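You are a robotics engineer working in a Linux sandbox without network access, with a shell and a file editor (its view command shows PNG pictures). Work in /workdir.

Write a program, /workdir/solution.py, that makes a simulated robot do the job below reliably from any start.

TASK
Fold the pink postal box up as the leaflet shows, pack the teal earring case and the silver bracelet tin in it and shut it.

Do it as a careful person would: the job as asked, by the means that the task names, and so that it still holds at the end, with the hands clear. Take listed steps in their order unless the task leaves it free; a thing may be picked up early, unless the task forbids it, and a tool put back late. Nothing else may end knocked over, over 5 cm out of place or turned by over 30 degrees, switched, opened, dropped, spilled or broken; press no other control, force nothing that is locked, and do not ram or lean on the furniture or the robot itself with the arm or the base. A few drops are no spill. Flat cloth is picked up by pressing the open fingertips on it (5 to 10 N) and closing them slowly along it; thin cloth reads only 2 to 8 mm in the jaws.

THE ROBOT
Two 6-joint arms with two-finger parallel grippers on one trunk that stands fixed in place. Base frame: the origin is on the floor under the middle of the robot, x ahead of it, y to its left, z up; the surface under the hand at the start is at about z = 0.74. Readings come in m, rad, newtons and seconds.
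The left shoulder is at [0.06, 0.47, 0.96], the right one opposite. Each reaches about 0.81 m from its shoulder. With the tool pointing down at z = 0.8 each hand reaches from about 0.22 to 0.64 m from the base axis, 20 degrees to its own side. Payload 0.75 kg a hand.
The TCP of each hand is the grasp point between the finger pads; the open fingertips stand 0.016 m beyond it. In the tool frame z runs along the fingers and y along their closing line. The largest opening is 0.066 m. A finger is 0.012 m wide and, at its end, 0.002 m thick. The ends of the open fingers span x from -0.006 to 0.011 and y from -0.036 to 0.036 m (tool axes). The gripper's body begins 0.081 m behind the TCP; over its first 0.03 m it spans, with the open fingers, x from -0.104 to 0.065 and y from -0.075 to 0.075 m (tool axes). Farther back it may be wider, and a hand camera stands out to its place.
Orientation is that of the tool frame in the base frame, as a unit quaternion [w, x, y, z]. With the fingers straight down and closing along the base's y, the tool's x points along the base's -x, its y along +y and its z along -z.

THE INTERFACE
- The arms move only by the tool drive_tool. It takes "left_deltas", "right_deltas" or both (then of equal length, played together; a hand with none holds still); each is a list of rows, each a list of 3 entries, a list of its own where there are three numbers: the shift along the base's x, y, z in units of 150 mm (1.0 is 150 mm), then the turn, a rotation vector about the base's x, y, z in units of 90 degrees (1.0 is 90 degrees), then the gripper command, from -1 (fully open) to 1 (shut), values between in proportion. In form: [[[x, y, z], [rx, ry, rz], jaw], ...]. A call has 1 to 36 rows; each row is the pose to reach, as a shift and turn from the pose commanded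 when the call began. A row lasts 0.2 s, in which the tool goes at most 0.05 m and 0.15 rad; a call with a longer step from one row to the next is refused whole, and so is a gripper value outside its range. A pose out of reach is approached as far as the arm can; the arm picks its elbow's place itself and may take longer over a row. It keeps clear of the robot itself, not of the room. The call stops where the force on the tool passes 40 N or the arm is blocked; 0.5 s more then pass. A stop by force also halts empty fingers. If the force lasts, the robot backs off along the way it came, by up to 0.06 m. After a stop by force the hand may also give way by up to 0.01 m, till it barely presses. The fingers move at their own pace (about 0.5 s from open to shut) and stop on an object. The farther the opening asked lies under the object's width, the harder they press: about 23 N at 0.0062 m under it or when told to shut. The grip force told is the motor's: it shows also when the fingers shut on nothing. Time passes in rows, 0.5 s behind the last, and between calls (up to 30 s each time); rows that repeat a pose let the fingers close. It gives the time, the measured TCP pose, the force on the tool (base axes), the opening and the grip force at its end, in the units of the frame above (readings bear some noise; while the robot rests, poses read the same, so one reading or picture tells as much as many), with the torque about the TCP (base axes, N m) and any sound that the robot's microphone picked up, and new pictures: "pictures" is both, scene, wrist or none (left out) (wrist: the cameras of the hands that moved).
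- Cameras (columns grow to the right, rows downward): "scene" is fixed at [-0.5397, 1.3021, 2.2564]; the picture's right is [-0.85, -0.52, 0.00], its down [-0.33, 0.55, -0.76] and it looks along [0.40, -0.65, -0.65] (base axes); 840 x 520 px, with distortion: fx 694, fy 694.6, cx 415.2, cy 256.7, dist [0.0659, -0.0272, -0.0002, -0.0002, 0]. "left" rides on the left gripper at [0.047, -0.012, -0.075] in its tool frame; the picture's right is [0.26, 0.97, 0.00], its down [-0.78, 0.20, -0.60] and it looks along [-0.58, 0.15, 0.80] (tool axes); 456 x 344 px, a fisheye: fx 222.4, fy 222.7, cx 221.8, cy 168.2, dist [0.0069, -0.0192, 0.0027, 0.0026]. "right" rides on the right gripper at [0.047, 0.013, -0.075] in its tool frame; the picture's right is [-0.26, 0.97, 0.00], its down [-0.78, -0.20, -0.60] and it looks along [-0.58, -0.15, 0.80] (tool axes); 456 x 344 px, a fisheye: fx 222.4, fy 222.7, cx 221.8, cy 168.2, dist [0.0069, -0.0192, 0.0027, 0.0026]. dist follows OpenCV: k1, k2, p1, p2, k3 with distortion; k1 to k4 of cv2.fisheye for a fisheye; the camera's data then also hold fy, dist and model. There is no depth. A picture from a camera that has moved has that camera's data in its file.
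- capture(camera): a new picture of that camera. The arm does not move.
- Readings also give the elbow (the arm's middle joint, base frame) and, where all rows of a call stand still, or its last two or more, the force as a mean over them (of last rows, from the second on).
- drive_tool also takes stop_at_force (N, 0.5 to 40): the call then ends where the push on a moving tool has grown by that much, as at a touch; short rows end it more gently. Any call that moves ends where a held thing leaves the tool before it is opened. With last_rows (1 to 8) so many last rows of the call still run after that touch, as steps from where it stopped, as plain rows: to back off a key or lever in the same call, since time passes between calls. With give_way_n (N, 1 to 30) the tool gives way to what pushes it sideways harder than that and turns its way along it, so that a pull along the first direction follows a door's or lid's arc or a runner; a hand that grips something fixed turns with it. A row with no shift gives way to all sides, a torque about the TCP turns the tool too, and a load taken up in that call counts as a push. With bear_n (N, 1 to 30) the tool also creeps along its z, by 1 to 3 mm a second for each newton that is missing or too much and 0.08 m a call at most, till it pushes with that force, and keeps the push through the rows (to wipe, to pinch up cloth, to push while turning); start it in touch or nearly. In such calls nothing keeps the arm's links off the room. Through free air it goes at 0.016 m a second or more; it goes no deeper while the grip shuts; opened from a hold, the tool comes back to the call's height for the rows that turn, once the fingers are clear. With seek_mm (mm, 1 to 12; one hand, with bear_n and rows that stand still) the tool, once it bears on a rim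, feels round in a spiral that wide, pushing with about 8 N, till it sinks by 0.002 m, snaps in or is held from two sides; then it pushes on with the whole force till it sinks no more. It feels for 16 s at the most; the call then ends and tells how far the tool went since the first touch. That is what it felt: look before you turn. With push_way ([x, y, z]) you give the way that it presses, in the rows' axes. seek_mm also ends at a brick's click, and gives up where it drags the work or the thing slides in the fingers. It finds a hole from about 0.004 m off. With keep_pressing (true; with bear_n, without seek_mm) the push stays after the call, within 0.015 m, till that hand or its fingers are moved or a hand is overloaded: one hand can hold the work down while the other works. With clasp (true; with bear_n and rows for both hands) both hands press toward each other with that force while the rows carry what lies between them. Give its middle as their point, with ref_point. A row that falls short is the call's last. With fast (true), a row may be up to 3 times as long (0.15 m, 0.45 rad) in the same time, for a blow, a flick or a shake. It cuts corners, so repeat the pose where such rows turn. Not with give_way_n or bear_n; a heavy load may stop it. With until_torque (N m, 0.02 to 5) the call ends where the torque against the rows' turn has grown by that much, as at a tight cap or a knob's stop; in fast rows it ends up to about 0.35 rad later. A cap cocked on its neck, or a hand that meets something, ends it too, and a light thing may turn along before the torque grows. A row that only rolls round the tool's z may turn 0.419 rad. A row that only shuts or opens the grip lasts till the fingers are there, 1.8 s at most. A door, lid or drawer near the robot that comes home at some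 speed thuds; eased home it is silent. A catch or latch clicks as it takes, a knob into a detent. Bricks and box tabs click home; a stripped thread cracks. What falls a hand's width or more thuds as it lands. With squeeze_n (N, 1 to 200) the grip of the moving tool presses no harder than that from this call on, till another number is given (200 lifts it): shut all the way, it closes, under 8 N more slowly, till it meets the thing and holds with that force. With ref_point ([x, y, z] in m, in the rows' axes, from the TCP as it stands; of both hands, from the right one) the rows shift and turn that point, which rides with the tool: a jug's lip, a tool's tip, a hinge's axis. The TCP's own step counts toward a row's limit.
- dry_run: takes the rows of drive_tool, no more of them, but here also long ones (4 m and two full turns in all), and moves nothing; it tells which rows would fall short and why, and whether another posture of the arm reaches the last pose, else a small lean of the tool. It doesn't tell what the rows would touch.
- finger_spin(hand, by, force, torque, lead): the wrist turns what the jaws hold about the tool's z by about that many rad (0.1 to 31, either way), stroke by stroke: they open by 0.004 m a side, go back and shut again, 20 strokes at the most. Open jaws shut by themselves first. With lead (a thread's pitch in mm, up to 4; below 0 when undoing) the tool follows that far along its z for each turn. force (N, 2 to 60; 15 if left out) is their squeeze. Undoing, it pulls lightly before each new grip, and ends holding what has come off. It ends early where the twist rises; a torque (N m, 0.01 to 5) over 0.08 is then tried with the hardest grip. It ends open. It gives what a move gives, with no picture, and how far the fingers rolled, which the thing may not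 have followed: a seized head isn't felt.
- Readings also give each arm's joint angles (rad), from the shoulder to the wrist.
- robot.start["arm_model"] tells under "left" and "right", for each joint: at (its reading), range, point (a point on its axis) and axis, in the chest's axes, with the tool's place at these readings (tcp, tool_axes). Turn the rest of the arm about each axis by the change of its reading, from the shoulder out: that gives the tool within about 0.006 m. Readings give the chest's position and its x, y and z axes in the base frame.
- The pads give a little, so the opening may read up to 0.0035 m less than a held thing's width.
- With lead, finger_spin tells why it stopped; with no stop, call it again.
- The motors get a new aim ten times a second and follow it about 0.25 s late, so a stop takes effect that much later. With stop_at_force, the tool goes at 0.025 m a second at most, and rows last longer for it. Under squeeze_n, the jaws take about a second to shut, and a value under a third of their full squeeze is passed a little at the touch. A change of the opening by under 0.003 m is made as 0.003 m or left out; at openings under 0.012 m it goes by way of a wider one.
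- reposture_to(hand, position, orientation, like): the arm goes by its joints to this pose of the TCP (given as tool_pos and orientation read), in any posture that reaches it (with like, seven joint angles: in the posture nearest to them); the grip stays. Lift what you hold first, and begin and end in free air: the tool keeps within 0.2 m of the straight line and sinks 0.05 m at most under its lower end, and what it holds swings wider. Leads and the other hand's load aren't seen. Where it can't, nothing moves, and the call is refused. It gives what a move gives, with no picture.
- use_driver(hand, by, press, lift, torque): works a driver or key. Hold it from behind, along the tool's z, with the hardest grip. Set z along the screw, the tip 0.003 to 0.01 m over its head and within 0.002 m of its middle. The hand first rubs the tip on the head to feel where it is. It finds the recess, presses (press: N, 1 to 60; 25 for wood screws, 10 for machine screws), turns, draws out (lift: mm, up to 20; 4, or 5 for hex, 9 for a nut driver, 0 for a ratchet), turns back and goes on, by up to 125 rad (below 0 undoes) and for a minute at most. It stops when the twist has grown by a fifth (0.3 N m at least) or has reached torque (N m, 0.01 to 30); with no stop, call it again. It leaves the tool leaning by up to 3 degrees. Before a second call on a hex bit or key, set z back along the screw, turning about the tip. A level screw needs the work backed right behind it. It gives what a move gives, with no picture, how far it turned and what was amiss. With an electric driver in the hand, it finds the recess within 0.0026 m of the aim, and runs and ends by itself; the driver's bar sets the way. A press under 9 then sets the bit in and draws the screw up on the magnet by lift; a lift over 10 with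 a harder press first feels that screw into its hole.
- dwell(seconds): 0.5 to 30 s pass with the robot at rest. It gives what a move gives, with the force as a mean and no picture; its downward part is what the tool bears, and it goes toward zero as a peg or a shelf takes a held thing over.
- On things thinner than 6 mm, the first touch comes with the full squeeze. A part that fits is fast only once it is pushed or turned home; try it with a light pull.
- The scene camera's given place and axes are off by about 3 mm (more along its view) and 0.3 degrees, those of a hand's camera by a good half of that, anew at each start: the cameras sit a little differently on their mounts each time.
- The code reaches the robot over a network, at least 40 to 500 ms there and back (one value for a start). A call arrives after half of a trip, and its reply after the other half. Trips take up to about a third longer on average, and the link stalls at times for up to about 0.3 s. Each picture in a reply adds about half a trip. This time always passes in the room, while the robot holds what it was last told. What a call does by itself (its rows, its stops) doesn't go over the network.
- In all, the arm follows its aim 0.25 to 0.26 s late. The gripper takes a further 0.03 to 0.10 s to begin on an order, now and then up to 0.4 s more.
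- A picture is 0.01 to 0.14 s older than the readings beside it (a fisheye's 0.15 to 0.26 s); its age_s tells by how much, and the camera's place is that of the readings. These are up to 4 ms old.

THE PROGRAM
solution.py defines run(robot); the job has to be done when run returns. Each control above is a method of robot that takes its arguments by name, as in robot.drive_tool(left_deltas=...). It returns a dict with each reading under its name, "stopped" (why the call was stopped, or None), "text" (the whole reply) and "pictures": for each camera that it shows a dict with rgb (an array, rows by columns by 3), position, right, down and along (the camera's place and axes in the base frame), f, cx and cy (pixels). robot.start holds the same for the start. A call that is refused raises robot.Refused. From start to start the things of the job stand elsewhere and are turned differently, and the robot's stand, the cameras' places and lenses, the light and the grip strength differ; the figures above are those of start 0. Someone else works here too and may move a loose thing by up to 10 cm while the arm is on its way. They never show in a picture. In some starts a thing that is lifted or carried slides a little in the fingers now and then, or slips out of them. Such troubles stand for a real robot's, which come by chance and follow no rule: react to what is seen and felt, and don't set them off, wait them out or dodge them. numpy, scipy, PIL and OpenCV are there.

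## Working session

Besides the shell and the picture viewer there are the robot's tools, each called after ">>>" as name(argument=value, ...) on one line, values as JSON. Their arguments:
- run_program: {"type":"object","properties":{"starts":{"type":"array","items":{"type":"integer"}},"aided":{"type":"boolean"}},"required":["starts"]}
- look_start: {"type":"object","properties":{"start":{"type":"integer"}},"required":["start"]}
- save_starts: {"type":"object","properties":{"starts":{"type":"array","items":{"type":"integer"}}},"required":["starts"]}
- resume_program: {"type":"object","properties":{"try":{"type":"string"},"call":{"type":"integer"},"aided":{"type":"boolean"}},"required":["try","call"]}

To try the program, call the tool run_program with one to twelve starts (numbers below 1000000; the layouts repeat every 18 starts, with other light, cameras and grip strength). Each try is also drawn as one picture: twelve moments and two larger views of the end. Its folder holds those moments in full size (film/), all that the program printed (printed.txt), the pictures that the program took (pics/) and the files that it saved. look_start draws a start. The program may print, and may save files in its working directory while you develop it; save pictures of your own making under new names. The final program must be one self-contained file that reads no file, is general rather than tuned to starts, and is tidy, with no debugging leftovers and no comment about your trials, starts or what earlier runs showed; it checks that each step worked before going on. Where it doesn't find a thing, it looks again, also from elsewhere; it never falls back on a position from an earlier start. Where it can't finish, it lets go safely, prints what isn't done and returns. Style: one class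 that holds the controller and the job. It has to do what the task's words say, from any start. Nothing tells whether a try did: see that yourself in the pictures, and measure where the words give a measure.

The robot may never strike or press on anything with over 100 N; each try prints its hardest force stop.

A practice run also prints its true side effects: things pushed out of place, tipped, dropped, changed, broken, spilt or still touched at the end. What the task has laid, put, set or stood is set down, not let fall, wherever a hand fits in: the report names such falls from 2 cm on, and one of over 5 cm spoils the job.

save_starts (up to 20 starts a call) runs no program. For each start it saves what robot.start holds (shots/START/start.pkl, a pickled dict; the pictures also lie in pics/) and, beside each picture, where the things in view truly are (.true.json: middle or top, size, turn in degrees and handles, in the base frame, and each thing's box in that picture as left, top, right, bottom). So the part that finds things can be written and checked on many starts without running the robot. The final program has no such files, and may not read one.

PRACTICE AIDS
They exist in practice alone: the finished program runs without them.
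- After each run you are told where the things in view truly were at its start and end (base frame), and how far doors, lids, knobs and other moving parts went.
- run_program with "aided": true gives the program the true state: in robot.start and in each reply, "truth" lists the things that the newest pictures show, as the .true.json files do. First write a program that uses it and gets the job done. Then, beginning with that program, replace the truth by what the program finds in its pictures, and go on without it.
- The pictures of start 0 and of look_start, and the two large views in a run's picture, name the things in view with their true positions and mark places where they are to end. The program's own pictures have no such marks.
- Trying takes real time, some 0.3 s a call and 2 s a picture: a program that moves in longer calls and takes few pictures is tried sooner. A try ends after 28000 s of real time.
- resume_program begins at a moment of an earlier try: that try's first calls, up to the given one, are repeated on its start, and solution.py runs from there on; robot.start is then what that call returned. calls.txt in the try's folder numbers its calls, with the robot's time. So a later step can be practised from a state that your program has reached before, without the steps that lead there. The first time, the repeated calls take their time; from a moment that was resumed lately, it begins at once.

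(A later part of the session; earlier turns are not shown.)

```bash
cd /workdir; cat src/c_plan.py src/e_look.py
```

```text
    # ---------------------------------------------------------------- planning

    def balls(self, h, T, width):
        """Middles and radii of the balls that stand for hand and forearm at an array of poses."""
        hand, q = hand_balls(T, width), self.ik(h, T)
        yaw, a = SIDE[h] * q[..., 0], q[..., 1] + BEND
        elbow = self.shoulder[h] + UPPER * np.stack([np.cos(yaw) * np.sin(a), np.sin(yaw) * np.sin(a), np.cos(a)], -1)
        wrist = hand[..., -1:, :]
        forearm = wrist + np.array([[.18], [.36], [.55]]) * (elbow[..., None, :] - wrist)
        return np.concatenate([hand, forearm], -2), np.r_[BALLS[:, 3], .04, .04, .04]

    def room_clearance(self, P, r):
        """Least distance of the balls from the robot's platform, the arms' feet and the things that stand about."""
        d = np.minimum(box_distance(P, *PLATFORM), box_distance(np.abs(P) - self.shoulder['left'], *ARM_FOOT)) - .012
        for T, low, high in self.blocks.values():
            d = np.minimum(d, box_distance(apply(inv(T), P), low, high))
        return (d - r).min(-1)

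    def off_desk(self, P):
        """How far points lie outside the desk, as far as that is known."""
        return np.maximum(0, (P[..., :2] @ self.desk[:, :2].T + self.desk[:, 2]).max(-1))

    def posture_cost(self, q):
        """Zero for easy postures; grows toward full stretch, a straight wrist and the joints' ends."""
        room = (np.minimum(q - self.limits[:, 0], self.limits[:, 1] - q) * [1, 2.5, 1, 1, 1, 1]).min(-1)
        return (np.maximum(0, .95 - q[..., 2]) / .3) ** 4 + (np.maximum(0, .7 - q[..., 4]) / .2) ** 4 \
            + (np.maximum(0, .35 - room) / .15) ** 4

    def task(self, paths, costs, widths, states, touching):
        """Of N paths of K poses (box frame), those that keep clear of the card in its K states.
        Balls nearer to the tip than 'touching' may meet it."""
        far, picks = BALLS[:, 2] < TIP - touching, np.arange(len(paths))
        P, card = hand_balls(paths, widths)[..., far, :], np.ones(len(paths))
        costs = costs + (np.maximum(0, .02 - apply(paths, RAIL)[..., 2].min((1, 2))) / .005) ** 2
        for k, state in enumerate(states):
            card = np.minimum(card, card_clearance(P[picks, k % len(widths)], BALLS[far, 3], {**self.angles, **state}))
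            total = costs[picks] + (np.maximum(0, .006 - card) / .005) ** 2
            picks, card, total = (a[total < total.min() + 6] for a in (picks, card, total))
        return Task(paths[picks], total, widths, picks)

    def holds(self, spots, states=({},), height=CARD):
        """Ways to press the shut fingers down on the card at spots (x, y in mm, cost)."""
        grid = np.array(list(product(range(len(spots)), (10, 22, 34, 44, 54), range(0, 360, 20), range(0, 360, 45))))
        spot = np.array(spots, float)[grid[:, 0]]
        R = turn(EZ, grid[:, 2]) @ turn(-EY, grid[:, 1]) @ DOWN @ turn(EZ, grid[:, 3])
        T = by_tip(np.c_[spot[:, :2] * MM, np.full(len(spot), height)], R)
        return self.task(T[:, None], spot[:, 2] + (grid[:, 1] / 55) ** 2, np.zeros(1), states, .012)._replace(presses=True)

    def stretch(self, h, box, task):
        """What each path asks of the arm. Pressing beside the desk costs extra, so does card that would
        swing into something, and so do poses that went wrong."""
        T = box @ task.paths
        q = self.ik(h, T)
        cost = task.costs + self.posture_cost(q).max(1) + 100 * (np.abs(np.diff(q, axis=1)) > 2).any((1, 2))
        if task.presses:
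            cost += (self.off_desk(apply(T[:, -1], EZ * TIP)) / .008) ** 2
        if len(task.sweep):
            cost += (max(0, .004 - self.room_clearance(apply(box, task.sweep), 0)) / .005) ** 2
        for U in self.mishaps[h]:
            cost += 2.5 * np.exp(-(((task.paths - U) * [1.6, 1.6, 1.6, 5]) ** 2).sum((2, 3)).min(1))
        return cost

    def ranked(self, h, box, task):
        """The task's paths that suit hand h, best first, and their costs."""
        cost = self.stretch(h, box, task)
        i = np.argsort(cost)[:900]
        room = self.room_clearance(*self.balls(h, box @ task.paths[i], task.widths)).min(1)
        cost = cost[i] + (np.maximum(0, .02 - room) / .01) ** 2
        return i[np.argsort(cost)], np.sort(cost)

    def crowding(self, h, T, widths, g, U, width):
        """Cost of hand h's N paths against hand g's M poses."""
        (A, ra), (B, rb) = self.balls(h, T, widths), self.balls(g, U, width)
        return (np.maximum(0, .035 - apart(A.reshape(len(A), -1, 3), np.tile(ra, A.shape[1]), B, rb)) / .01) ** 2

    def choose(self, box, task, *partners):
        """The best hand and path for a task, with the other hand's paths for its parts in it."""
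        plans = []
        for h in task.hands:
            (top, cost), g, others = (a[:40] for a in self.ranked(h, box, task)), OTHER[h], []
            for partner in partners if cost[0] < 20 else ():
                fair, other = (np.r_[a[:40], a[40:700:6]] for a in self.ranked(g, box, partner))
                total = other + (0 if partner.coupling is None else partner.coupling[top][:, fair]) \
                    + self.crowding(h, box @ task.paths[top], task.widths, g, box @ partner.paths[fair, -1], partner.widths[-1])
                cost, others = cost + total.min(1), others + [fair[total.argmin(1)]]
            i = cost.argmin()
            plans.append(Plan(cost[i], h, top[i], [picks[i] for picks in others]))
        return min(plans)

    def overhang(self, boxes):
        return self.off_desk(apply(boxes, oblong(0, .02, .12, .14))).max(1)

    def places(self):
        """Where the box has room, as steps (x, y, yaw), and what it costs to slide it there."""
        turns = np.radians(np.arange(-96, 97, 12)) if self.handles() else [0.]
        steps = np.array(list(product(np.arange(-.18, .19, .02), np.arange(-.3, .31, .03), turns)))
        boxes = slid(self.box, steps)
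        cost = 1.5 + np.hypot(*steps[:, :2].T) / .2 + np.abs(steps[:, 2]) / 1.2 + (self.overhang(boxes) / .012) ** 2
        fair = cost < 6
        fair[fair] = self.room_clearance(apply(boxes[fair], outline_points(self.angles)), 0) > .015
        return steps[fair], cost[fair]

    def way(self, step):
        """Poses through which the box gets to a step, on a bow if the straight way is blocked."""
        t, rim = np.linspace(0, 1, 9)[:, None], outline_points(self.angles)
        least = min(.015, self.room_clearance(apply(self.box, rim), 0) - .002)
        for bow in [0] + [size * direction for size in (.025, .05) for direction in CIRCLE[::3]]:
            boxes = slid(self.box, t * step + 4 * t * (1 - t) * bow)
            if self.room_clearance(apply(boxes, rim), 0).min() > least and self.overhang(boxes[1:]).max() < .03:
                return boxes
        return None

    def better_place(self, limit, task, partners):
        """The way to a place where the task costs less than the limit, the way counted."""
        few = [t._replace(paths=t.paths[i], costs=t.costs[i]) for t in (task, *partners)
               for i in [np.arange(len(t.costs))[::len(t.costs) // (250 // len(t.widths)) + 1]]]

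        def roughly(costs, step):
            return min(sum(costs(g, slid(self.box, step), t).min() for g, t in zip((h, OTHER[h], OTHER[h]), few)) for h in task.hands)

        steps, toll = self.places()
        guess = toll + [roughly(self.stretch, step) for step in steps]
        ways = {i: self.way(steps[i]) for i in np.argsort(guess)[:300] if guess[i] < limit + .5}
        likely = [i for i, way in ways.items() if way is not None]
        guess = toll[likely] + [roughly(lambda *args: self.ranked(*args)[1], steps[i]) for i in likely]
        excess, best = np.zeros(len(likely)), None
        for _ in range(min(24, len(likely))):
            k = np.argmin(guess + excess)
            if guess[k] + excess[k] > limit + .5:
                break
            i = likely[k]
            cost = toll[i] + self.choose(ways[i][-1], task, *partners).cost
            if cost < limit and self.choose(self.box, self.carrying(ways[i])).cost < 6:
                limit, best = cost, ways[i]
            excess = np.maximum(excess, min(cost - guess[k], 6) * np.exp(-(((steps[likely] - steps[i]) / [.05, .07, .3]) ** 2).sum(1)))
            excess[k] = np.inf
        return best

    def arrange(self, task, *partners):
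        """Plan a task; first slide the box to where the hands get at it well."""
        plan = self.choose(self.box, task, *partners)
        for _ in range(4):
            way = self.better_place(min(plan.cost, 14), task, partners) if plan.cost > max(3, 1 + 2 * len(partners)) else None
            if way is None:
                break
            self.slide(way)
            plan = self.choose(self.box, task, *partners)
        self.note('plan', plan)
        if plan.cost > 12:
            raise Stuck('no way for the hands to get at the box')
        return plan

    def route(self, h, goal, width=None):
        """Steps through free air to a posture, round the box and the other arm."""
        here, widest, g = self.aim[h], max(self.width[h], width or 0), OTHER[h]
        B, rb = self.balls(g, self.true_pose(g, self.aim[g])[None], self.width[g])

        def drawn(q, up, back):
            A = self.true_pose(h, q)
            return self.nearest(h, pose(EZ * up + back * unit((self.shoulder[h] - A[:3, 3]) * [1, 1, 0])) @ A, q)

        best = (np.inf,)
        for extra, via in enumerate([[]] + [[drawn(here, *d), drawn(goal, *d)] for d in ((.05, .03), (.1, .12), (.16, .05))]
                                    + [[drawn(here, .1, .03), PARK, drawn(goal, .1, .03)]]):
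            steps = self.swing(h, via + [goal], width)
            qs = np.array([step[0] for step in steps])
            P, r = self.balls(h, np.array([self.true_pose(h, q) for q in qs]), widest)
            d = np.array([self.room_clearance(P, r), card_clearance(apply(inv(self.box), P), r, self.angles) - .03 * bool(self.load),
                          apart(P, r, B, rb)[:, 0] - .01])
            lack = np.minimum(np.minimum(d[:, 0], d[:, -1]), .025) - d.min(1)
            cost = .2 * extra + (max(0, lack.max()) / .008) ** 2 + 10 * (qs[:, 4].min() < .35)
            if cost < best[0]:
                best = cost, steps
            if best[0] < .2 * extra + .2:
                break
        self.note('route', best[0])
        return best[1]

    def travel(self, h, T, width=None, **options):
        self.let_go(h)
        g = OTHER[h]
        if not self.push[g].any() and self.crowding(h, raised(T, np.array([[0], [-.07]]))[None], self.width[h], g, self.tool(g)[None], self.width[g])[0, 0] > .3:
            self.park(g)
        return self.play({h: self.route(h, self.solve(h, T), width)}, **options)

    def park(self, h):
        self.let_go(h)
        if np.abs(self.aim[h] - PARK).max() > .1:
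            self.play({h: self.route(h, PARK)})

    def let_go(self, h):
        if self.held[h]:
            self.held[h] = False
            T = self.true_pose(h, self.aim[h])
            self.follow(h, [(raised(T, up), 0., np.zeros(3)) for up in (.002, .012, .08)], rest=0)

    def hold(self, h, U, force):
        """Press the box on the table with the shut fingers, at a pose in the box frame."""
        self.travel(h, raised(self.box @ U, .08), 0., pictures='wrist')
        self.look(h)
        T = self.box @ U
        self.move(h, raised(T, .008))
        self.settle(h, 2 * MM)
        self.follow(h, [(T, 0., np.zeros(3))] * 2 + [(T, 0., -force * EZ)], .03, 3)
        self.held[h] = True

    # ---------------------------------------------------------------- seeing

    def camera(self, h, q, c=None):
        c = self.calib[h] if c is None else c
        return self.true_pose(h, q, c) @ self.mount[h] @ nudge(c[14:])

    def view(self, h):
        """What hand h's camera shows now, with the robot masked out."""
        pic = (self.now.get('pictures') or {}).get(h) or self.call('capture', camera=h)['pictures'][h]
        q, g = self.ik(h, camera_pose(pic) @ inv(self.mount[h])), OTHER[h]
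        view = View(pic, self.camera(h, q), h, q)
        fingers = [apply(self.true_pose(h, q), (FINGER + EY * self.now[h + '_grip_width'] / 2) * [1, k, 1]) for k in (1, -1)]
        balls = list(zip(*self.balls(g, self.tool(g), self.now[g + '_grip_width'])))
        balls += [((PLATFORM[1][0] - x, y, np.mean(PLATFORM, 0)[2]), .025) for x in (.025, .06, .1) for y in np.arange(-.6, .61, .025)]
        if self.load:
            balls.append((apply(self.tool(self.load.hand) @ inv(self.load.grip), EZ * ITEM_HEIGHT / 2), .032))
        view.hide_robot(fingers, *map(np.array, zip(*balls)))
        return view

    @staticmethod
    def match_box(views, angles, middle, span, yaws, cell):
        pieces = [apply(f, o) for f, o in zip(panel_frames(angles).values(), FINE_OUTLINES)]
        return match(views, [(lambda view: view.card, TABLE, pieces)], middle, span, yaws, cell, .03,
                     views[0].T[:3, 3] - [*middle, TABLE])

    def match_near(self, view, angles, span, turns):
        return self.match_box([view], angles, self.box[:2, 3], span, heading(self.box) + np.radians(np.linspace(-turns, turns, 17)), .004)[0]

    @staticmethod
    def match_leaflet(views):
        """The leaflet is known by its rows of pink drawings and its foot, whose middle is its place."""
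        rows = ((.045, (-.1, .1), .07), (.135, (-.15, -.05, .05, .15), .055), (.215, (-.15, -.05, .05, .15), .055))
        layers = [(lambda view: view.card, TABLE + v * np.cos(LEAFLET_LEAN),
                   [oblong(u, v * np.sin(LEAFLET_LEAN), size, .035) for u in us]) for v, us, size in rows]
        layers.append((lambda view: -2 * view.wood, TABLE, [oblong(0, .03, LEAFLET[0], .06)]))
        return match(views, layers, (.55, 0), (.4, .65), np.radians(np.arange(-180, 0, 3)), .007, .025)

    @staticmethod
    def match_pad(views):
        layers = [(quality, TABLE + PAD[2], [oblong(0, 0, *PAD[:2])])
                  for quality in (lambda view: np.where(view.dark, 1, -view.wood), lambda view: view.teal)]
        return match(views, layers, (.55, 0), (.33, .65), np.radians(np.arange(0, 180, 4)), .005, .025)

    @staticmethod
    def match_desk(views):
        rim = [piece for k in (-.5, .5) for piece in (oblong(k * DESK[0], 0, .008, DESK[1]), oblong(0, k * DESK[1], DESK[0], .008))]
        return match(views, [(View.edginess, TABLE, rim)], (.6, 0), (.25, .45), np.radians(np.arange(-60, 61)), .007, .025)

    def survey(self):
        """Find the blank, the leaflet and the pad, and learn the arms' errors from views of the blank."""
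        self.sync({h: self.ik(h, raised(T, max(0, 1.08 - T[2, 3]))) for h in HANDS for T in [self.reading(h)]})
        views = []
        for gazes in (((.3, .22, 20, 28), (.28, .19, 0, 0), (.3, .42, -25, 20), (.3, .42, 0, 0)),
                      ((.36, .45, 40, 10), (.4, .3, -50, 0), (.22, .25, -10, -8), (.3, .42, -10, 35))):
            for x, y, yaw, tilt in gazes:
                aims = {h: pose((x, -SIDE[h] * y, 1.1), turn(EZ, -SIDE[h] * yaw) @ turn(-EY, tilt) @ DOWN) for h in HANDS}
                self.play({h: self.swing(h, [self.ik(h, T)], OPEN) for h, T in aims.items()}, pictures='wrist')
                views += [self.view(h) for h in HANDS]
            self.box, contrast = self.match_box(views, self.angles, (.45, 0), (.3, .55), np.radians(np.arange(0, 360, 5)), .008)
            if contrast > .5 and self.match_pad(views)[1] > .25 and self.match_leaflet(views)[1] > .25:
                break
        if contrast < .3:
            raise Stuck('the blank is not to be seen')
        self.calibrate([sighting for view in views for sighting in self.sight(view, .006)])
        self.mark_out(views, .035)
        self.study()
        known = self.mark_out(views, .008)
        desk, contrast = self.match_desk(views + [view for view, *_ in self.sightings.pop()[1]])
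        self.note('desk', desk[:2, 3].round(3), np.degrees(heading(desk)).round(), round(contrast, 2))
        if contrast > .05 and (np.abs(apply(inv(desk), known))[:, :2] < np.divide(DESK, 2) + .015).all():
            self.desk = ConvexHull(np.r_[known, apply(desk, oblong(0, 0, *np.subtract(DESK, .05)))][:, :2]).equations
        for view in views[-2:]:
            self.lens[view.hand], view.cover = view, view.hidden

    def mark_out(self, views, margin):
        """Note what the hands and the box must keep off. Returns points that must be on the desk."""
        for view in views:
            view.T = self.camera(view.hand, view.q)
        (self.pad, _), (leaflet, contrast) = self.match_pad(views), self.match_leaflet(views)
        self.note('marks', self.pad, _, leaflet, contrast)
        self.blocks['pad'] = self.pad, -np.r_[PAD[:2], 0] / 2 - margin / 2, np.r_[PAD[:2], .054] / 2 + margin / 2
        corners = [apply(self.box, oblong(0, 0, .19, .14)), apply(self.box, np.outer((-.13, .17), EY)), apply(self.pad, oblong(0, 0, *PAD[:2]))]
        if contrast > .2:
            half = LEAFLET[0] / 2
            self.blocks['leaflet'] = leaflet @ pose(R=rot(-EX * LEAFLET_LEAN)), \
                np.array([-half, 0, 0]) - margin, np.array([half, .17, LEAFLET[1]]) + margin
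            corners.append(apply(leaflet, oblong(0, .05, 2 * half, .1)))
        self.desk = ConvexHull(np.concatenate(corners)[:, :2]).equations
        return np.concatenate(corners)

    def viewpoints(self, target, distances):
        """Hand poses (box frame) whose camera has the target in the clear part of its picture."""
        tilt, azimuth, roll, distance = np.array(list(product((5, 20, 35, 50), range(0, 360, 30), range(0, 360, 30), distances))).T
        R = turn(EZ, azimuth) @ turn(EY, tilt) @ DOWN @ turn(EZ, roll)
        T = pose(target - R @ unit([-.35, 0, 1]) * distance[:, None], R)
        return self.task(np.stack([T, raised(T, -.03)], 1), np.zeros(len(T)), np.full(2, OPEN), [{}, {}], 0)

    def study(self):
        """Calibrate on close views of the flat blank from postures that differ much; it must lie still meanwhile."""
        for _ in range(3):
            sightings, spots = [], self.viewpoints(np.array([0, .03, 0]), (.13, .16, .2))
            for h in HANDS:
                self.park(OTHER[h])
                i, cost = self.ranked(h, self.box, spots)
                poses = self.box @ spots.paths[i[cost < cost[0] + 1], 0]
                q, chosen = self.ik(h, poses) * [2, 2, 2, 1, 1, .5], [0]
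                for _ in range(6):
                    chosen.append(np.linalg.norm(q[:, None] - q[chosen], axis=2).min(1).argmax())
                for k in sorted(chosen, key=lambda k: q[k, 5]):
                    self.travel(h, poses[k], OPEN, pictures='wrist')
                    sightings += self.sight(self.view(h), .004)
            if sightings:
                view, seen, _ = max(sightings[:4], key=lambda sighting: np.linalg.det(sighting[2]))
                self.travel(view.hand, self.true_pose(view.hand, view.q), OPEN, pictures='wrist')
                again = self.sight(self.view(view.hand), .004)
                shift = [gap(v.T @ inv(s), view.T @ inv(seen))[:2] for v, s, _ in again]
                self.note('still', shift, [s[0].hand[0] for s in sightings])
                if again and np.linalg.norm(shift) < .005:
                    return self.calibrate(sightings)
            for h in HANDS:
                self.park(h)
            self.box = self.match_box([self.view(h) for h in HANDS], self.angles, self.box[:2, 3], .15,
                                      heading(self.box) + np.radians(np.arange(-45, 46, 3)), .006)[0]
        raise Stuck('the blank cannot be measured')

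    def sight(self, view, off):
        """Where the flat blank shows a view's camera to have stood (box frame), and the weight of that."""
        doubt = np.r_[[1e-5] * (len(NAMES) + 2), [off] * 3, [6 * off] * 3]
        fit = max((fit_box([view], box, self.angles, doubt) for box in (self.box, self.match_near(view, self.angles, .05, 9))),
                  key=lambda fit: fit.score)
        self.note('sight', view, fit)
        if fit.share < .6 or fit.count < 40:
            return []
        seen = inv(fit.box) @ fit.cameras[0]
        floor = np.array([.0007] * 3 + [.002] * 3) * max(1, seen[2, 3] / .25) ** 2
        spread = np.linalg.inv(fit.info[-6:, -6:] - .99 * np.diag(doubt[-6:] ** -2)) + np.diag(floor ** 2)
        return [(view, seen, np.linalg.inv(np.linalg.cholesky(spread)))]

    def calibrate(self, sightings):
        """Fit the errors of both arms, and the blank's place, to the sightings of this and of earlier places."""
        self.sightings.append((self.box, sightings))
        scale = np.r_[CALIB_DOUBT, CALIB_DOUBT, [.05, .05, .2] * len(self.sightings)]

        def unpack(x):
            steps = (x * scale)[40:].reshape(-1, 3)
            return dict(zip(HANDS, (x * scale)[:40].reshape(2, 20))), [slid(box, s) for (box, _), s in zip(self.sightings, steps)]

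        def errors(x):
            calib, boxes = unpack(x)
            return np.concatenate([x] + [weight @ gap(self.camera(view.hand, view.q, calib[view.hand]), box @ seen)
                                         for box, (_, group) in zip(boxes, self.sightings) for view, seen, weight in group])

        fit = least_squares(errors, np.zeros(len(scale)), loss='soft_l1', f_scale=2, max_nfev=12)
        self.calib, boxes = unpack(fit.x)
        self.box = boxes[-1]
        self.note('calib', fit.fun[len(scale):])

    def doubt(self, slack, loose, views=0):
        """How far the box's place, its angles and the cameras may be off."""
        angles = [12 if name in loose else 2 if self.angles[name] and name not in self.locked else .01 for name in LINKS]
        return np.r_[slack, slack, 6 * slack, np.radians(angles), ([.0015] * 3 + [.007] * 3) * views]

    @staticmethod
    def try_angles(views, best, name, low, high, doubt):
        for guess in np.linspace(low, high, int((high - low) / 20) + 2):
            if abs(guess - best.angles[name]) > 12:
                best = max(best, fit_box(views, best.box, {**best.angles, name: guess}, doubt), key=lambda fit: fit.score)
        return best

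    def estimate(self, views, box, angles, slack, wary=False):
        """The box's pose and angles that fit the views best. Loose creases are tried over their whole range;
        so are, if wary, those that move a panel whose edges do not show where they should."""
        doubt = self.doubt(slack, self.loose, len(views))
        best = fit_box(views, box, angles, doubt)
        for name, (low, high) in self.loose.items():
            best = self.try_angles(views, best, name, low, high, doubt)
        for name in LINKS if wary and best.share > .5 else ():
            moved = [panel for panel in best.misfits if name in lineage(panel)]
            if moved and name not in self.locked:
                fit = self.try_angles(views, best, name, -30 * ('ear' in name), 100, self.doubt(slack, [name, *moved, *self.loose], len(views)))
                self.note('wary', name, round(fit.score - best.score), round(fit.angles[name]))
                best = fit if fit.score > best.score + 12 else best
        rolled = best.angles['top'] + best.angles['inner']       # two creases too close to be told apart
        best.angles.update(top=rolled / 2, inner=rolled / 2)
        return best

    def look(self, h, slack=.004):
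        """Take the box's pose as hand h sees it; that cancels what is left of the arm's error."""
        view = self.view(h)
        fit = self.estimate([view], self.box, self.angles, slack)
        self.note('look', [view], fit)
        if fit.share < .55:
            other = self.estimate([view], self.match_near(view, self.angles, .13, 40), self.angles, .01)
            self.note('other', round(other.share, 2), round(other.score - fit.score), gap(other.box, self.box)[:2].round(3))
            if other.share > fit.share + .15 and other.score > fit.score + 25 and np.linalg.norm(gap(other.box, self.box)) > .015 \
                    or fit.share < .25 and fit.count > 40 * fit.share and len(self.mishaps[h]) < 2:
                raise Stuck('the box is not where it was')
        if fit.share > .3:
            self.box = view.T @ inv(fit.cameras[0]) @ fit.box
            self.angles.update({name: fit.angles[name] for name in self.loose})

    def overlook(self, distances, hands):
        """Views of the hands from where the box's place and its loose creases show best."""
        frames, known = box_frames(self.box, self.angles), np.diag(self.doubt(.002, self.loose) ** -2.)
        middles = {name: apply(f, o.mean(0)) for name, f, o in zip(NAMES, frames, FINE_OUTLINES)}
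        spots = self.viewpoints(apply(inv(self.box), np.mean([middles[name] for name in ['floor', *self.loose]], 0)), distances)
        for h in hands:
            self.let_go(h)
        order = sorted(hands, key=lambda h: self.tool(h)[2, 3])
        for h in order:
            i, cost = (a[:500:8] for a in self.ranked(h, self.box, spots))
            poses, infos = self.box @ spots.paths[i, 0], []
            if h == order[-1]:
                cost = cost + 4 * self.crowding(h, poses[:, None], OPEN, OTHER[h], self.tool(OTHER[h])[None], OPEN)[:, 0]
            for T in poses:
                *_, ends, J, _ = self.lens[h].slopes(frames, T @ self.mount[h])
                infos.append(known + (J.T * np.where(ends, .1, .03)) @ J)
            k = np.argmax(np.linalg.slogdet(infos)[1] - 3 * cost - .4 * np.abs(self.ik(h, poses) - self.aim[h]).max(1))
            self.travel(h, poses[k], OPEN)
            known = infos[k]
        return [self.view(h) for h in hands]

    def inspect(self, slack=.008, hands=HANDS):
        """Measure the box's place and angles afresh; look again from farther off where it does not show as thought."""
        for distances in ((.16, .21), (.26, .31), (.2, .36)):
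            views = self.overlook(distances, hands)
            fit = self.estimate(views, self.box, self.angles, slack, True)
            if fit.share < .7:
                fit = max([fit] + [self.estimate(views, self.match_near(view, angles, .13, 40), angles, .01, True)
                                   for view in views for angles in (self.angles, self.former)], key=lambda fit: fit.score)
            self.note('inspect', views, fit)
            if fit.share > .4:
                self.box, self.angles = fit.box, {name: a if abs(a) > 2.5 else 0. for name, a in fit.angles.items()}
            if fit.share > .6:
                self.loose = {}
                return
        raise Stuck('the box cannot be made out')
```

```bash
cd /workdir; cat src/d_fold.py
```

```text
    # ---------------------------------------------------------------- folding

    def run_stroke(self, h, ways, speed=.06, rest=2):
        """Follow ways of (pose, opening, push) that are given in the box frame."""
        return self.follow(h, [(self.box @ T, width, self.box[:3, :3] @ push) for T, width, push in ways], speed, rest)

    def stroke_task(self, stroke, ways, states, touching):
        rim = np.unique(np.concatenate([outline_points({**self.angles, **state}) for state in states]).round(3), axis=0)
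        task = self.task(np.stack([way[0] for way in ways], 1), stroke.costs, np.array([way[1] for way in ways]), states, touching)
        return task._replace(sweep=rim[rim[:, 2] > .012])

    def begin(self, stroke, marks, states, touching, spots, force=22, askew=0., later=()):
        """Plan a stroke, hold the box down with one hand, and bring the other over the first mark.
        The plan leaves room for the holding hand's later tasks."""
        def above():
            T, *rest = marks[0]()
            return raised(T, .07), *rest

        task = self.stroke_task(stroke, [mark() for mark in [above, *marks]], states[:1] + states, touching)
        holds = self.holds(spots, states)
        along = apply(inv(stroke.frame) @ holds.paths[:, 0], EZ * TIP)[:, 1] / MM
        coupling = askew * (np.float32(along - stroke.grid[task.picks, :1]) / 35) ** 2
        plan = self.arrange(task, holds._replace(coupling=coupling), *later)
        h, stroke.pick = plan.hand, task.picks[plan.path]
        self.note('stroke', stroke.grid[stroke.pick], holds.paths[plan.others[0], 0])
        self.hold(OTHER[h], holds.paths[plan.others[0], 0], force)
        T, width, _ = above()
        self.travel(h, self.box @ T, width, pictures='wrist')
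        self.look(h)
        return h

    def peak(self, name, angle, goal, first):
        """How far to bend a crease over: a second time by as much more as it sprang back too far."""
        return self.peaks[name] + np.clip((goal - angle) / .65, 0, 18) if name in self.peaks else first

    def bent(self, *names):
        return sum(self.angles[name] for name in names)

    def handles(self):
        """The walls that the box can be taken by."""
        return ['front'] if self.locked else [name for name in ('side+', 'side-') if self.angles[name] > 70]

    def carrying(self, way):
        """The task of sliding the box along a way: by a wall that stands or, while it is flat, under a fingertip."""
        strokes = {wall: Stroke(CREASES[wall], (-30, 0, 30), (0, 10, -10)) for wall in self.handles()}
        ways = [stroke.at(-3.4 if wall == 'front' else 35 / np.tan(np.radians(self.angles[wall])), 42, finger=0, depth=16)[0]
                for wall, stroke in strokes.items()]
        grips = self.task(np.concatenate(ways)[:, None], np.concatenate([stroke.costs for stroke in strokes.values()]),
                          np.array([.04]), [{}], .06) if ways else self.holds([(0, 30, 0)])
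        return grips._replace(paths=inv(way[0]) @ way @ grips.paths, widths=np.resize(grips.widths, len(way)))

    def slide(self, way):
        task = self.carrying(way)
        plan = self.choose(self.box, task)
        h, path = plan.hand, task.paths[plan.path]
        self.note('slide', plan, gap(way[-1], way[0])[[0, 1, 5]])
        self.park(OTHER[h])
        if self.handles():
            self.travel(h, self.box @ raised(path[0], .06), .04, pictures='wrist')
            self.look(h)
            self.move(h, self.box @ path[0])
            self.settle(h, 2 * MM)
            self.move(h, self.box @ path[0], .1, 0., rest=4)
            path = raised(self.box @ path, .002)
            self.follow(h, [(T, 0., np.zeros(3)) for T in path], .07)
            self.box = way[-1]
            self.follow(h, [(T, .04, np.zeros(3)) for T in (path[-1], path[-1], raised(path[-1], .07))], .1)
        else:
            self.hold(h, path[0], 10)
            self.follow(h, [(T, 0., -10 * EZ) for T in self.box @ path], .05)
            self.box = way[-1]
        self.inspect(.012)

    def tip(self, h, stroke):
        """Where the working fingertip is, in mm out from the stroke's crease and up."""
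        T = inv(self.box @ stroke.frame) @ self.tool(h)
        return (T[:3, 3] - by_tip(np.zeros(3), T[:3, :3], stroke.y)[:3, 3])[::2] / MM

    def lift_edge(self, h, stroke, edge, peak, room, force):
        """Set a fingertip down beside the edge of flat card, push on that edge and take it up by friction."""
        stroke.offset = np.zeros(2)
        self.run_stroke(h, [stroke.at(edge + room, 8)])
        self.settle(h)
        self.run_stroke(h, [stroke.at(edge + room, -1.5), stroke.at(edge + room, -1.5, push=(0, -4))], .02, 3)
        stroke.offset[1] = np.clip(self.tip(h, stroke)[1] + 1.5, -2.5, 2.5)
        self.run_stroke(h, [stroke.at(edge, -1.5, push=(-force, -2))], .01, 3)
        stroke.offset[0] = np.clip(self.tip(h, stroke)[0] + 1 - edge, -4, 4)
        self.note('edge', stroke.offset.round(1), force)
        self.run_stroke(h, [stroke.arc(a, edge, force + a / 30, min(a / 6, 2.2), 1.5) for a in np.linspace(0, peak, 16)], .04, 0)
        self.show('lift', h, stroke.y)
        self.run_stroke(h, [stroke.arc(peak, edge + 20), stroke.arc(20, edge + 24)])

    def prise(self, h, stroke, names, length, peak):
        """Lift flat card till it stays up far enough for a finger to get under it."""
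        for room, force, more in ((5, 9, 0), (8, 12, 3), (5, 7, 6), (7, 10, 10)):
            if self.bent(*names) < 12:
                self.loose.update({name: (0, 60 / len(names)) for name in names})
                self.angles.update({name: peak / 3 / len(names) for name in names})
                self.lift_edge(h, stroke, length, peak + more, room, force)
                self.look(h)
        if self.bent(*names) < 12:
            raise Stuck('the card does not come up')

    def fold_flap(self, name, stations, spots, goal, first):
        """Fold a flap over so far that it springs back to the goal."""
        length, start = OUTLINES[name][:, 0].max() / MM, self.angles[name]
        stroke, peak = Stroke(CREASES[name], stations, (10, 17, 3)), self.peak(name, start, goal, first)
        angles = np.maximum([0, 45, 90, (90 + peak) / 2, peak], start - 42)
        h = self.begin(stroke, [lambda a=a: stroke.arc(a, length - 12 * (a > angles[0])) for a in angles],
                       [{name: max(a, start)} for a in angles], .08, spots, 26, len(stations) > 1)
        self.prise(h, stroke, [name], length, 75)
        low = max(self.angles[name] - 42, 3)
        self.loose.update({name: (0, 110)}, **{ear: (-45, 0) for ear in LINKS if PANELS[ear][0] == name and 'ear' in ear})
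        self.run_stroke(h, [stroke.arc(low, length + 12)])
        self.run_stroke(h, [stroke.arc(low + a, length - under) for a, under in ((0, 3), (10, 7), (22, 11), (36, 15))], .04, 0)
        over, lead = [stroke.arc(a, length - 12) for a in np.linspace(low + 47, peak, 8)], 0
        self.run_stroke(h, over, .08, 6)
        for _ in range(6):
            out, up = self.tip(h, stroke) - stroke.offset
            reached = np.degrees(np.arctan2(up, out)) % 360 + 1.5
            self.note('reached', round(reached), round(lead), fmt(self.now[h + '_contact_force']))
            self.show('over', h, stroke.y)
            if reached > peak - 1.5 or lead == 30 or np.linalg.norm(self.now[h + '_contact_force']) > 22:
                break
            lead = min(lead + .9 * (peak - reached), lead + 8, 30)
            self.run_stroke(h, [stroke.arc(peak + lead, length - 12)], .08, 6)
        if reached < peak - 3:
            self.call('dwell', seconds=20)      # a crease also sets with time
        self.peaks[name], self.angles[name] = reached, goal
        self.run_stroke(h, [stroke.arc(peak + lead, length - 12)] * 8 + over[::-1] + [stroke.arc(50, length + 20), stroke.arc(70, length + 60)], .12, 0)

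    def fold_ear(self, name, goal, first):
        """Grip an ear from above and turn it about its crease till it lies on its side wall."""
        wall = PANELS[name][0]
        stroke = Stroke(panel_frames({**self.angles, name: 0})[name], (0,), (0,), (-24, -16, -8, 0, 8, 16))
        up = np.sign(stroke.frame[2, 1])

        def grip(angle, width=0., height=0., side=self.angles[wall]):
            _, _, lean, flip = stroke.grid[stroke.pick].T
            R = turn(EZ, up * lean) @ turn(EX, 90 * up) @ turn(EZ, 90 + 90 * flip)
            T = pose(np.array([40, up * (8 + height), 0]) * MM - R @ np.array([4.5 * MM, 0, TIP]), R)
            return panel_frames({wall: side, name: angle})[name] @ T, width * MM, np.zeros(3)

        start = self.angles[name]
        peak = self.peak(name, start, goal, first)
        marks = np.linspace(start, peak, 6)
        h = self.begin(stroke, [lambda a=a: grip(a, 36 * (a == start)) for a in marks] + [lambda: grip(goal, 20, 60)],
                       [{name: a} for a in [*marks, goal]], .06, [(x, y, 0) for x in (-50, -25, 0, 25, 50) for y in (-30, 0, 30)], 16)
        self.loose[name] = (start, 110)
        self.run_stroke(h, [grip(start, 36, 30), grip(start, 36)], .1)
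        self.settle(h, 2 * MM)
        self.run_stroke(h, [grip(start)], .1, 4)
        self.show('grip', h)
        over = [grip(a, side=min(self.angles[wall], 88)) for a in np.linspace(start, peak, 12)]
        self.run_stroke(h, over[:7], .1, 0)
        for _ in range(2):
            self.run_stroke(h, over[7:], .1, 10)
            self.show('over', h)
            self.run_stroke(h, over[:6:-1], .1, 0)
        self.peaks[name], self.angles[name] = peak, goal
        self.run_stroke(h, [grip(goal + 4, side=93)], .1)
        self.run_stroke(h, [grip(goal + 4, 20, up, 91) for up in (0, 60)], .1, 0)

    def lift_inner(self):
        """Lift the inner wall's edge off the table; it bends at the two creases of the wall's top."""
        stroke = Stroke(CREASES['top'] @ pose(3.5 * MM * EX), (-8, 0, 8), (10, 17, 3))
        h = self.begin(stroke, [lambda a=a: stroke.arc(a, 59.6) for a in (0, 66)], [{}, {'top': 66}], .08, FLOOR_BACK, 26, 1)
        self.prise(h, stroke, ['top', 'inner'], 59.6, 66)

    def presses(self):
        """Ways to press on the front wall's top; the soft arm is commanded well below it."""
        task = self.holds(WALL_TOP, [ROLLED], .062)
        return task._replace(paths=np.concatenate([raised(task.paths, -.05), task.paths], 1), widths=np.zeros(2))

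    @staticmethod
    def front_stroke():
        """Poses across the front wall in which a leaning finger's flank stays between the side walls."""
        stroke = Stroke(CREASES['front'], (-30, -15, 0, 15, 30), (0,), (-30, -20, -10, 0, 10, 20, 30))
        stroke.costs += (np.maximum(0, np.abs(stroke.grid[:, 0] + 1.85 * stroke.grid[:, 2]) - 76) / 6) ** 2
        return stroke

    def roll_front(self):
        """Push the front wall upright, roll the inner wall over the ears and pinch it to the slots."""
        stroke = self.front_stroke()

        def behind(angle, radius, ramp, width):
            """Way with the inner fingertip on a circle round the front wall's crease."""
            return stroke.at(radius * np.cos(np.radians(angle)), radius * np.sin(np.radians(angle)), ramp, width, finger=-1)

        if self.bent('front', 'top', 'inner') < 85:
            bent = self.bent('top', 'inner')
            low, reach = max(self.angles['front'] + bent / 2 - 9, 2), 120 * np.cos(np.radians(bent + 15) / 2) - 13
            lead = [partial(behind, *p) for p in ((low, reach + 30, 37, 0), (low + 1, reach + 11, 37, 0), (low + 8, reach + 4, 39, 0))]
            lead += [partial(behind, a, reach, 44, np.clip(a - 30, 0, 54)) for a in np.linspace(low + 20, 100, 7)]
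            lead += [partial(stroke.at, -29, 90, 42, 54, finger=-1)]
            states, marks = [{}, {'front': 50}, {'front': 90}], lead[:1] + lead[5::4]
        else:
            lead = [partial(stroke.at, *p) for p in ((115, 30, 45, 56), (52, 29, 45, 58), (42, 31, 45, 52), (33, 36, 45, 46), (18, 45, 42, 48))]
            states, marks = [{}, {'front': 55}, {'front': 60}], lead[:1] + lead[1::2]
        roll = [partial(stroke.at, *p) for p in ((2, 47, 35, 54), (2, 48, 35, 39), (2, 52, 38, 26), (2, 43, 36, 25, (0, -6)),
                                                 (2, 35, 35, 25, (0, -8)), (2, 24, 18, 28), (2, 8, 0, 28))]
        states += [{'front': 90, 'top': top, 'inner': inner} for top, inner in ((25, 45), (45, 45), (90, 45), (90, 70))]
        presses = self.presses()
        h = self.begin(stroke, marks + roll[::2], states, .085, FLOOR_BACK, later=[presses])
        self.loose.update(front=(0, 90), inner=(10, 90), top=(10, 90))
        self.run_stroke(h, [lead[0]()])
        self.settle(h, 2 * MM)
        for way in lead[1:] + roll:
            self.run_stroke(h, [way()], .05, 1)
            self.show('roll', h, stroke.y)
        self.lock_tabs(h, stroke, presses)

    def pinch_front(self):
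        """Take up an inner wall that stays rolled in but is not locked."""
        stroke, presses = self.front_stroke(), self.presses()
        marks = [partial(stroke.at, 14, up, 0, 40) for up in (45, 10)]
        h = self.begin(stroke, marks, [{}, {}], .085, FLOOR_BACK, later=[presses])
        self.run_stroke(h, [mark() for mark in marks])
        self.lock_tabs(h, stroke, presses)

    def lock_tabs(self, h, stroke, presses):
        """Hand h pinches the inner wall to the front wall; the other presses on their top till both tabs click."""
        g = OTHER[h]
        self.loose = {}
        self.angles.update(ROLLED)
        for width in (7, 0, 0):
            if self.now[h + '_grip_width'] > .0105:
                self.run_stroke(h, [stroke.at(2, 8, 0, 24), stroke.at(-3.4, 15, 0, width, (0, 3))], .03, 4)
                self.show('pinch', h)
        self.run_stroke(h, [stroke.at(-3.4, 14, 0, self.width[h] / MM)], .03, 3)
        if self.now[h + '_grip_width'] < .012:
            here = Task((inv(self.box) @ self.tool(h))[None, None], np.zeros(1), np.full(1, .01), None, [h])
            plan = self.choose(self.box, here, presses)
            U = presses.paths[plan.others[0], -1]
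            self.note('stroke', [plan.cost], U)
            self.let_go(g)
            self.push[h] = -EZ / 2
            self.travel(g, raised(self.box @ U, .06), 0., pictures='wrist')
            self.look(g)
            for shift in (0, 2, -2):
                T = self.box @ pose(shift * MM * EY) @ U
                self.move(g, raised(T, .008))
                self.settle(g)
                for forces in ((6, 11), (15,), (20,)):
                    if self.bear_down(g, T, forces) and self.clicks < 2:      # sweep the tabs across the slots
                        self.run_stroke(h, [stroke.at(-3.4, 14, 0, 15 * (self.width[h] < .01))], .1, 4)
                self.bear_down(g, T, (15, 25))
                self.follow(g, [(raised(T, up), 0., np.zeros(3)) for up in (.002, .012)], .05)
                if self.clicks > 1:
                    break
            self.move(g, raised(T, .08))
        if self.clicks > 1:
            self.locked = ROLLED
        else:
            self.loose.update(front=(40, 90), inner=(10, 90), top=(10, 90))
        self.run_stroke(h, [stroke.at(*p) for p in ((4, 16, 0, 28), (4, 32, 2, 52), (6, 46, 19, 60), (30, 50, 40, 66), (70, 60, 40, 66), (90, 110, 30, 66))], .07, 0)

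    def bear_down(self, h, T, forces):
        """Press harder and harder till the tabs are home; False if the finger slips off."""
        for force in forces:
            if self.clicks < 2 and np.linalg.norm(self.now[h + '_contact_force']) < 30 and self.tool(h)[2, 3] > T[2, 3] - .007:
                self.move(h, T, .02, push=-force * EZ)
                self.show('pinch', h)
        return self.tool(h)[2, 3] > T[2, 3] - .007

    def raise_back(self):
        """Grip the lid's flap and pull the back wall upright by it."""
        stroke = Stroke(CREASES['back'], (-20, 0, 20), (0,), (-25, -12, 0, 12, 25))
        flap = self.angles['flap']

        def grip(back, width=0., up=0.):
            a, bent = np.radians(back), flap + 15 - back / 2
            return stroke.at(171.3 * np.cos(a), 171.3 * np.sin(a), 90 - back - bent, width, finger=0, depth=-16 - up)

        marks = (0, 30, 55, 78)
        h = self.begin(stroke, [lambda a=a: grip(a, 50 * (a == 0)) for a in marks], [{'back': a} for a in marks], .08,
                       [(x, y, 0) for x in (-30, 0, 30) for y in (-10, 10)], 16)
        self.loose.update(back=(0, 50), lid=(0, 20), flap=(30, 70))
        self.run_stroke(h, [grip(0, 50, 45), grip(0, 50)], .1)
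        self.settle(h, 2 * MM)
        self.run_stroke(h, [grip(0)], .1, 4)
        self.run_stroke(h, [grip(a) for a in np.linspace(0, 80, 12)], .08, 8)
        self.show('up', h)
        self.run_stroke(h, [grip(a) for a in np.linspace(70, 38, 4)], .08, 0)
        self.run_stroke(h, [grip(38, 30), grip(38, 30, 60)], .1, 0)
        self.angles['back'] = 28.
```

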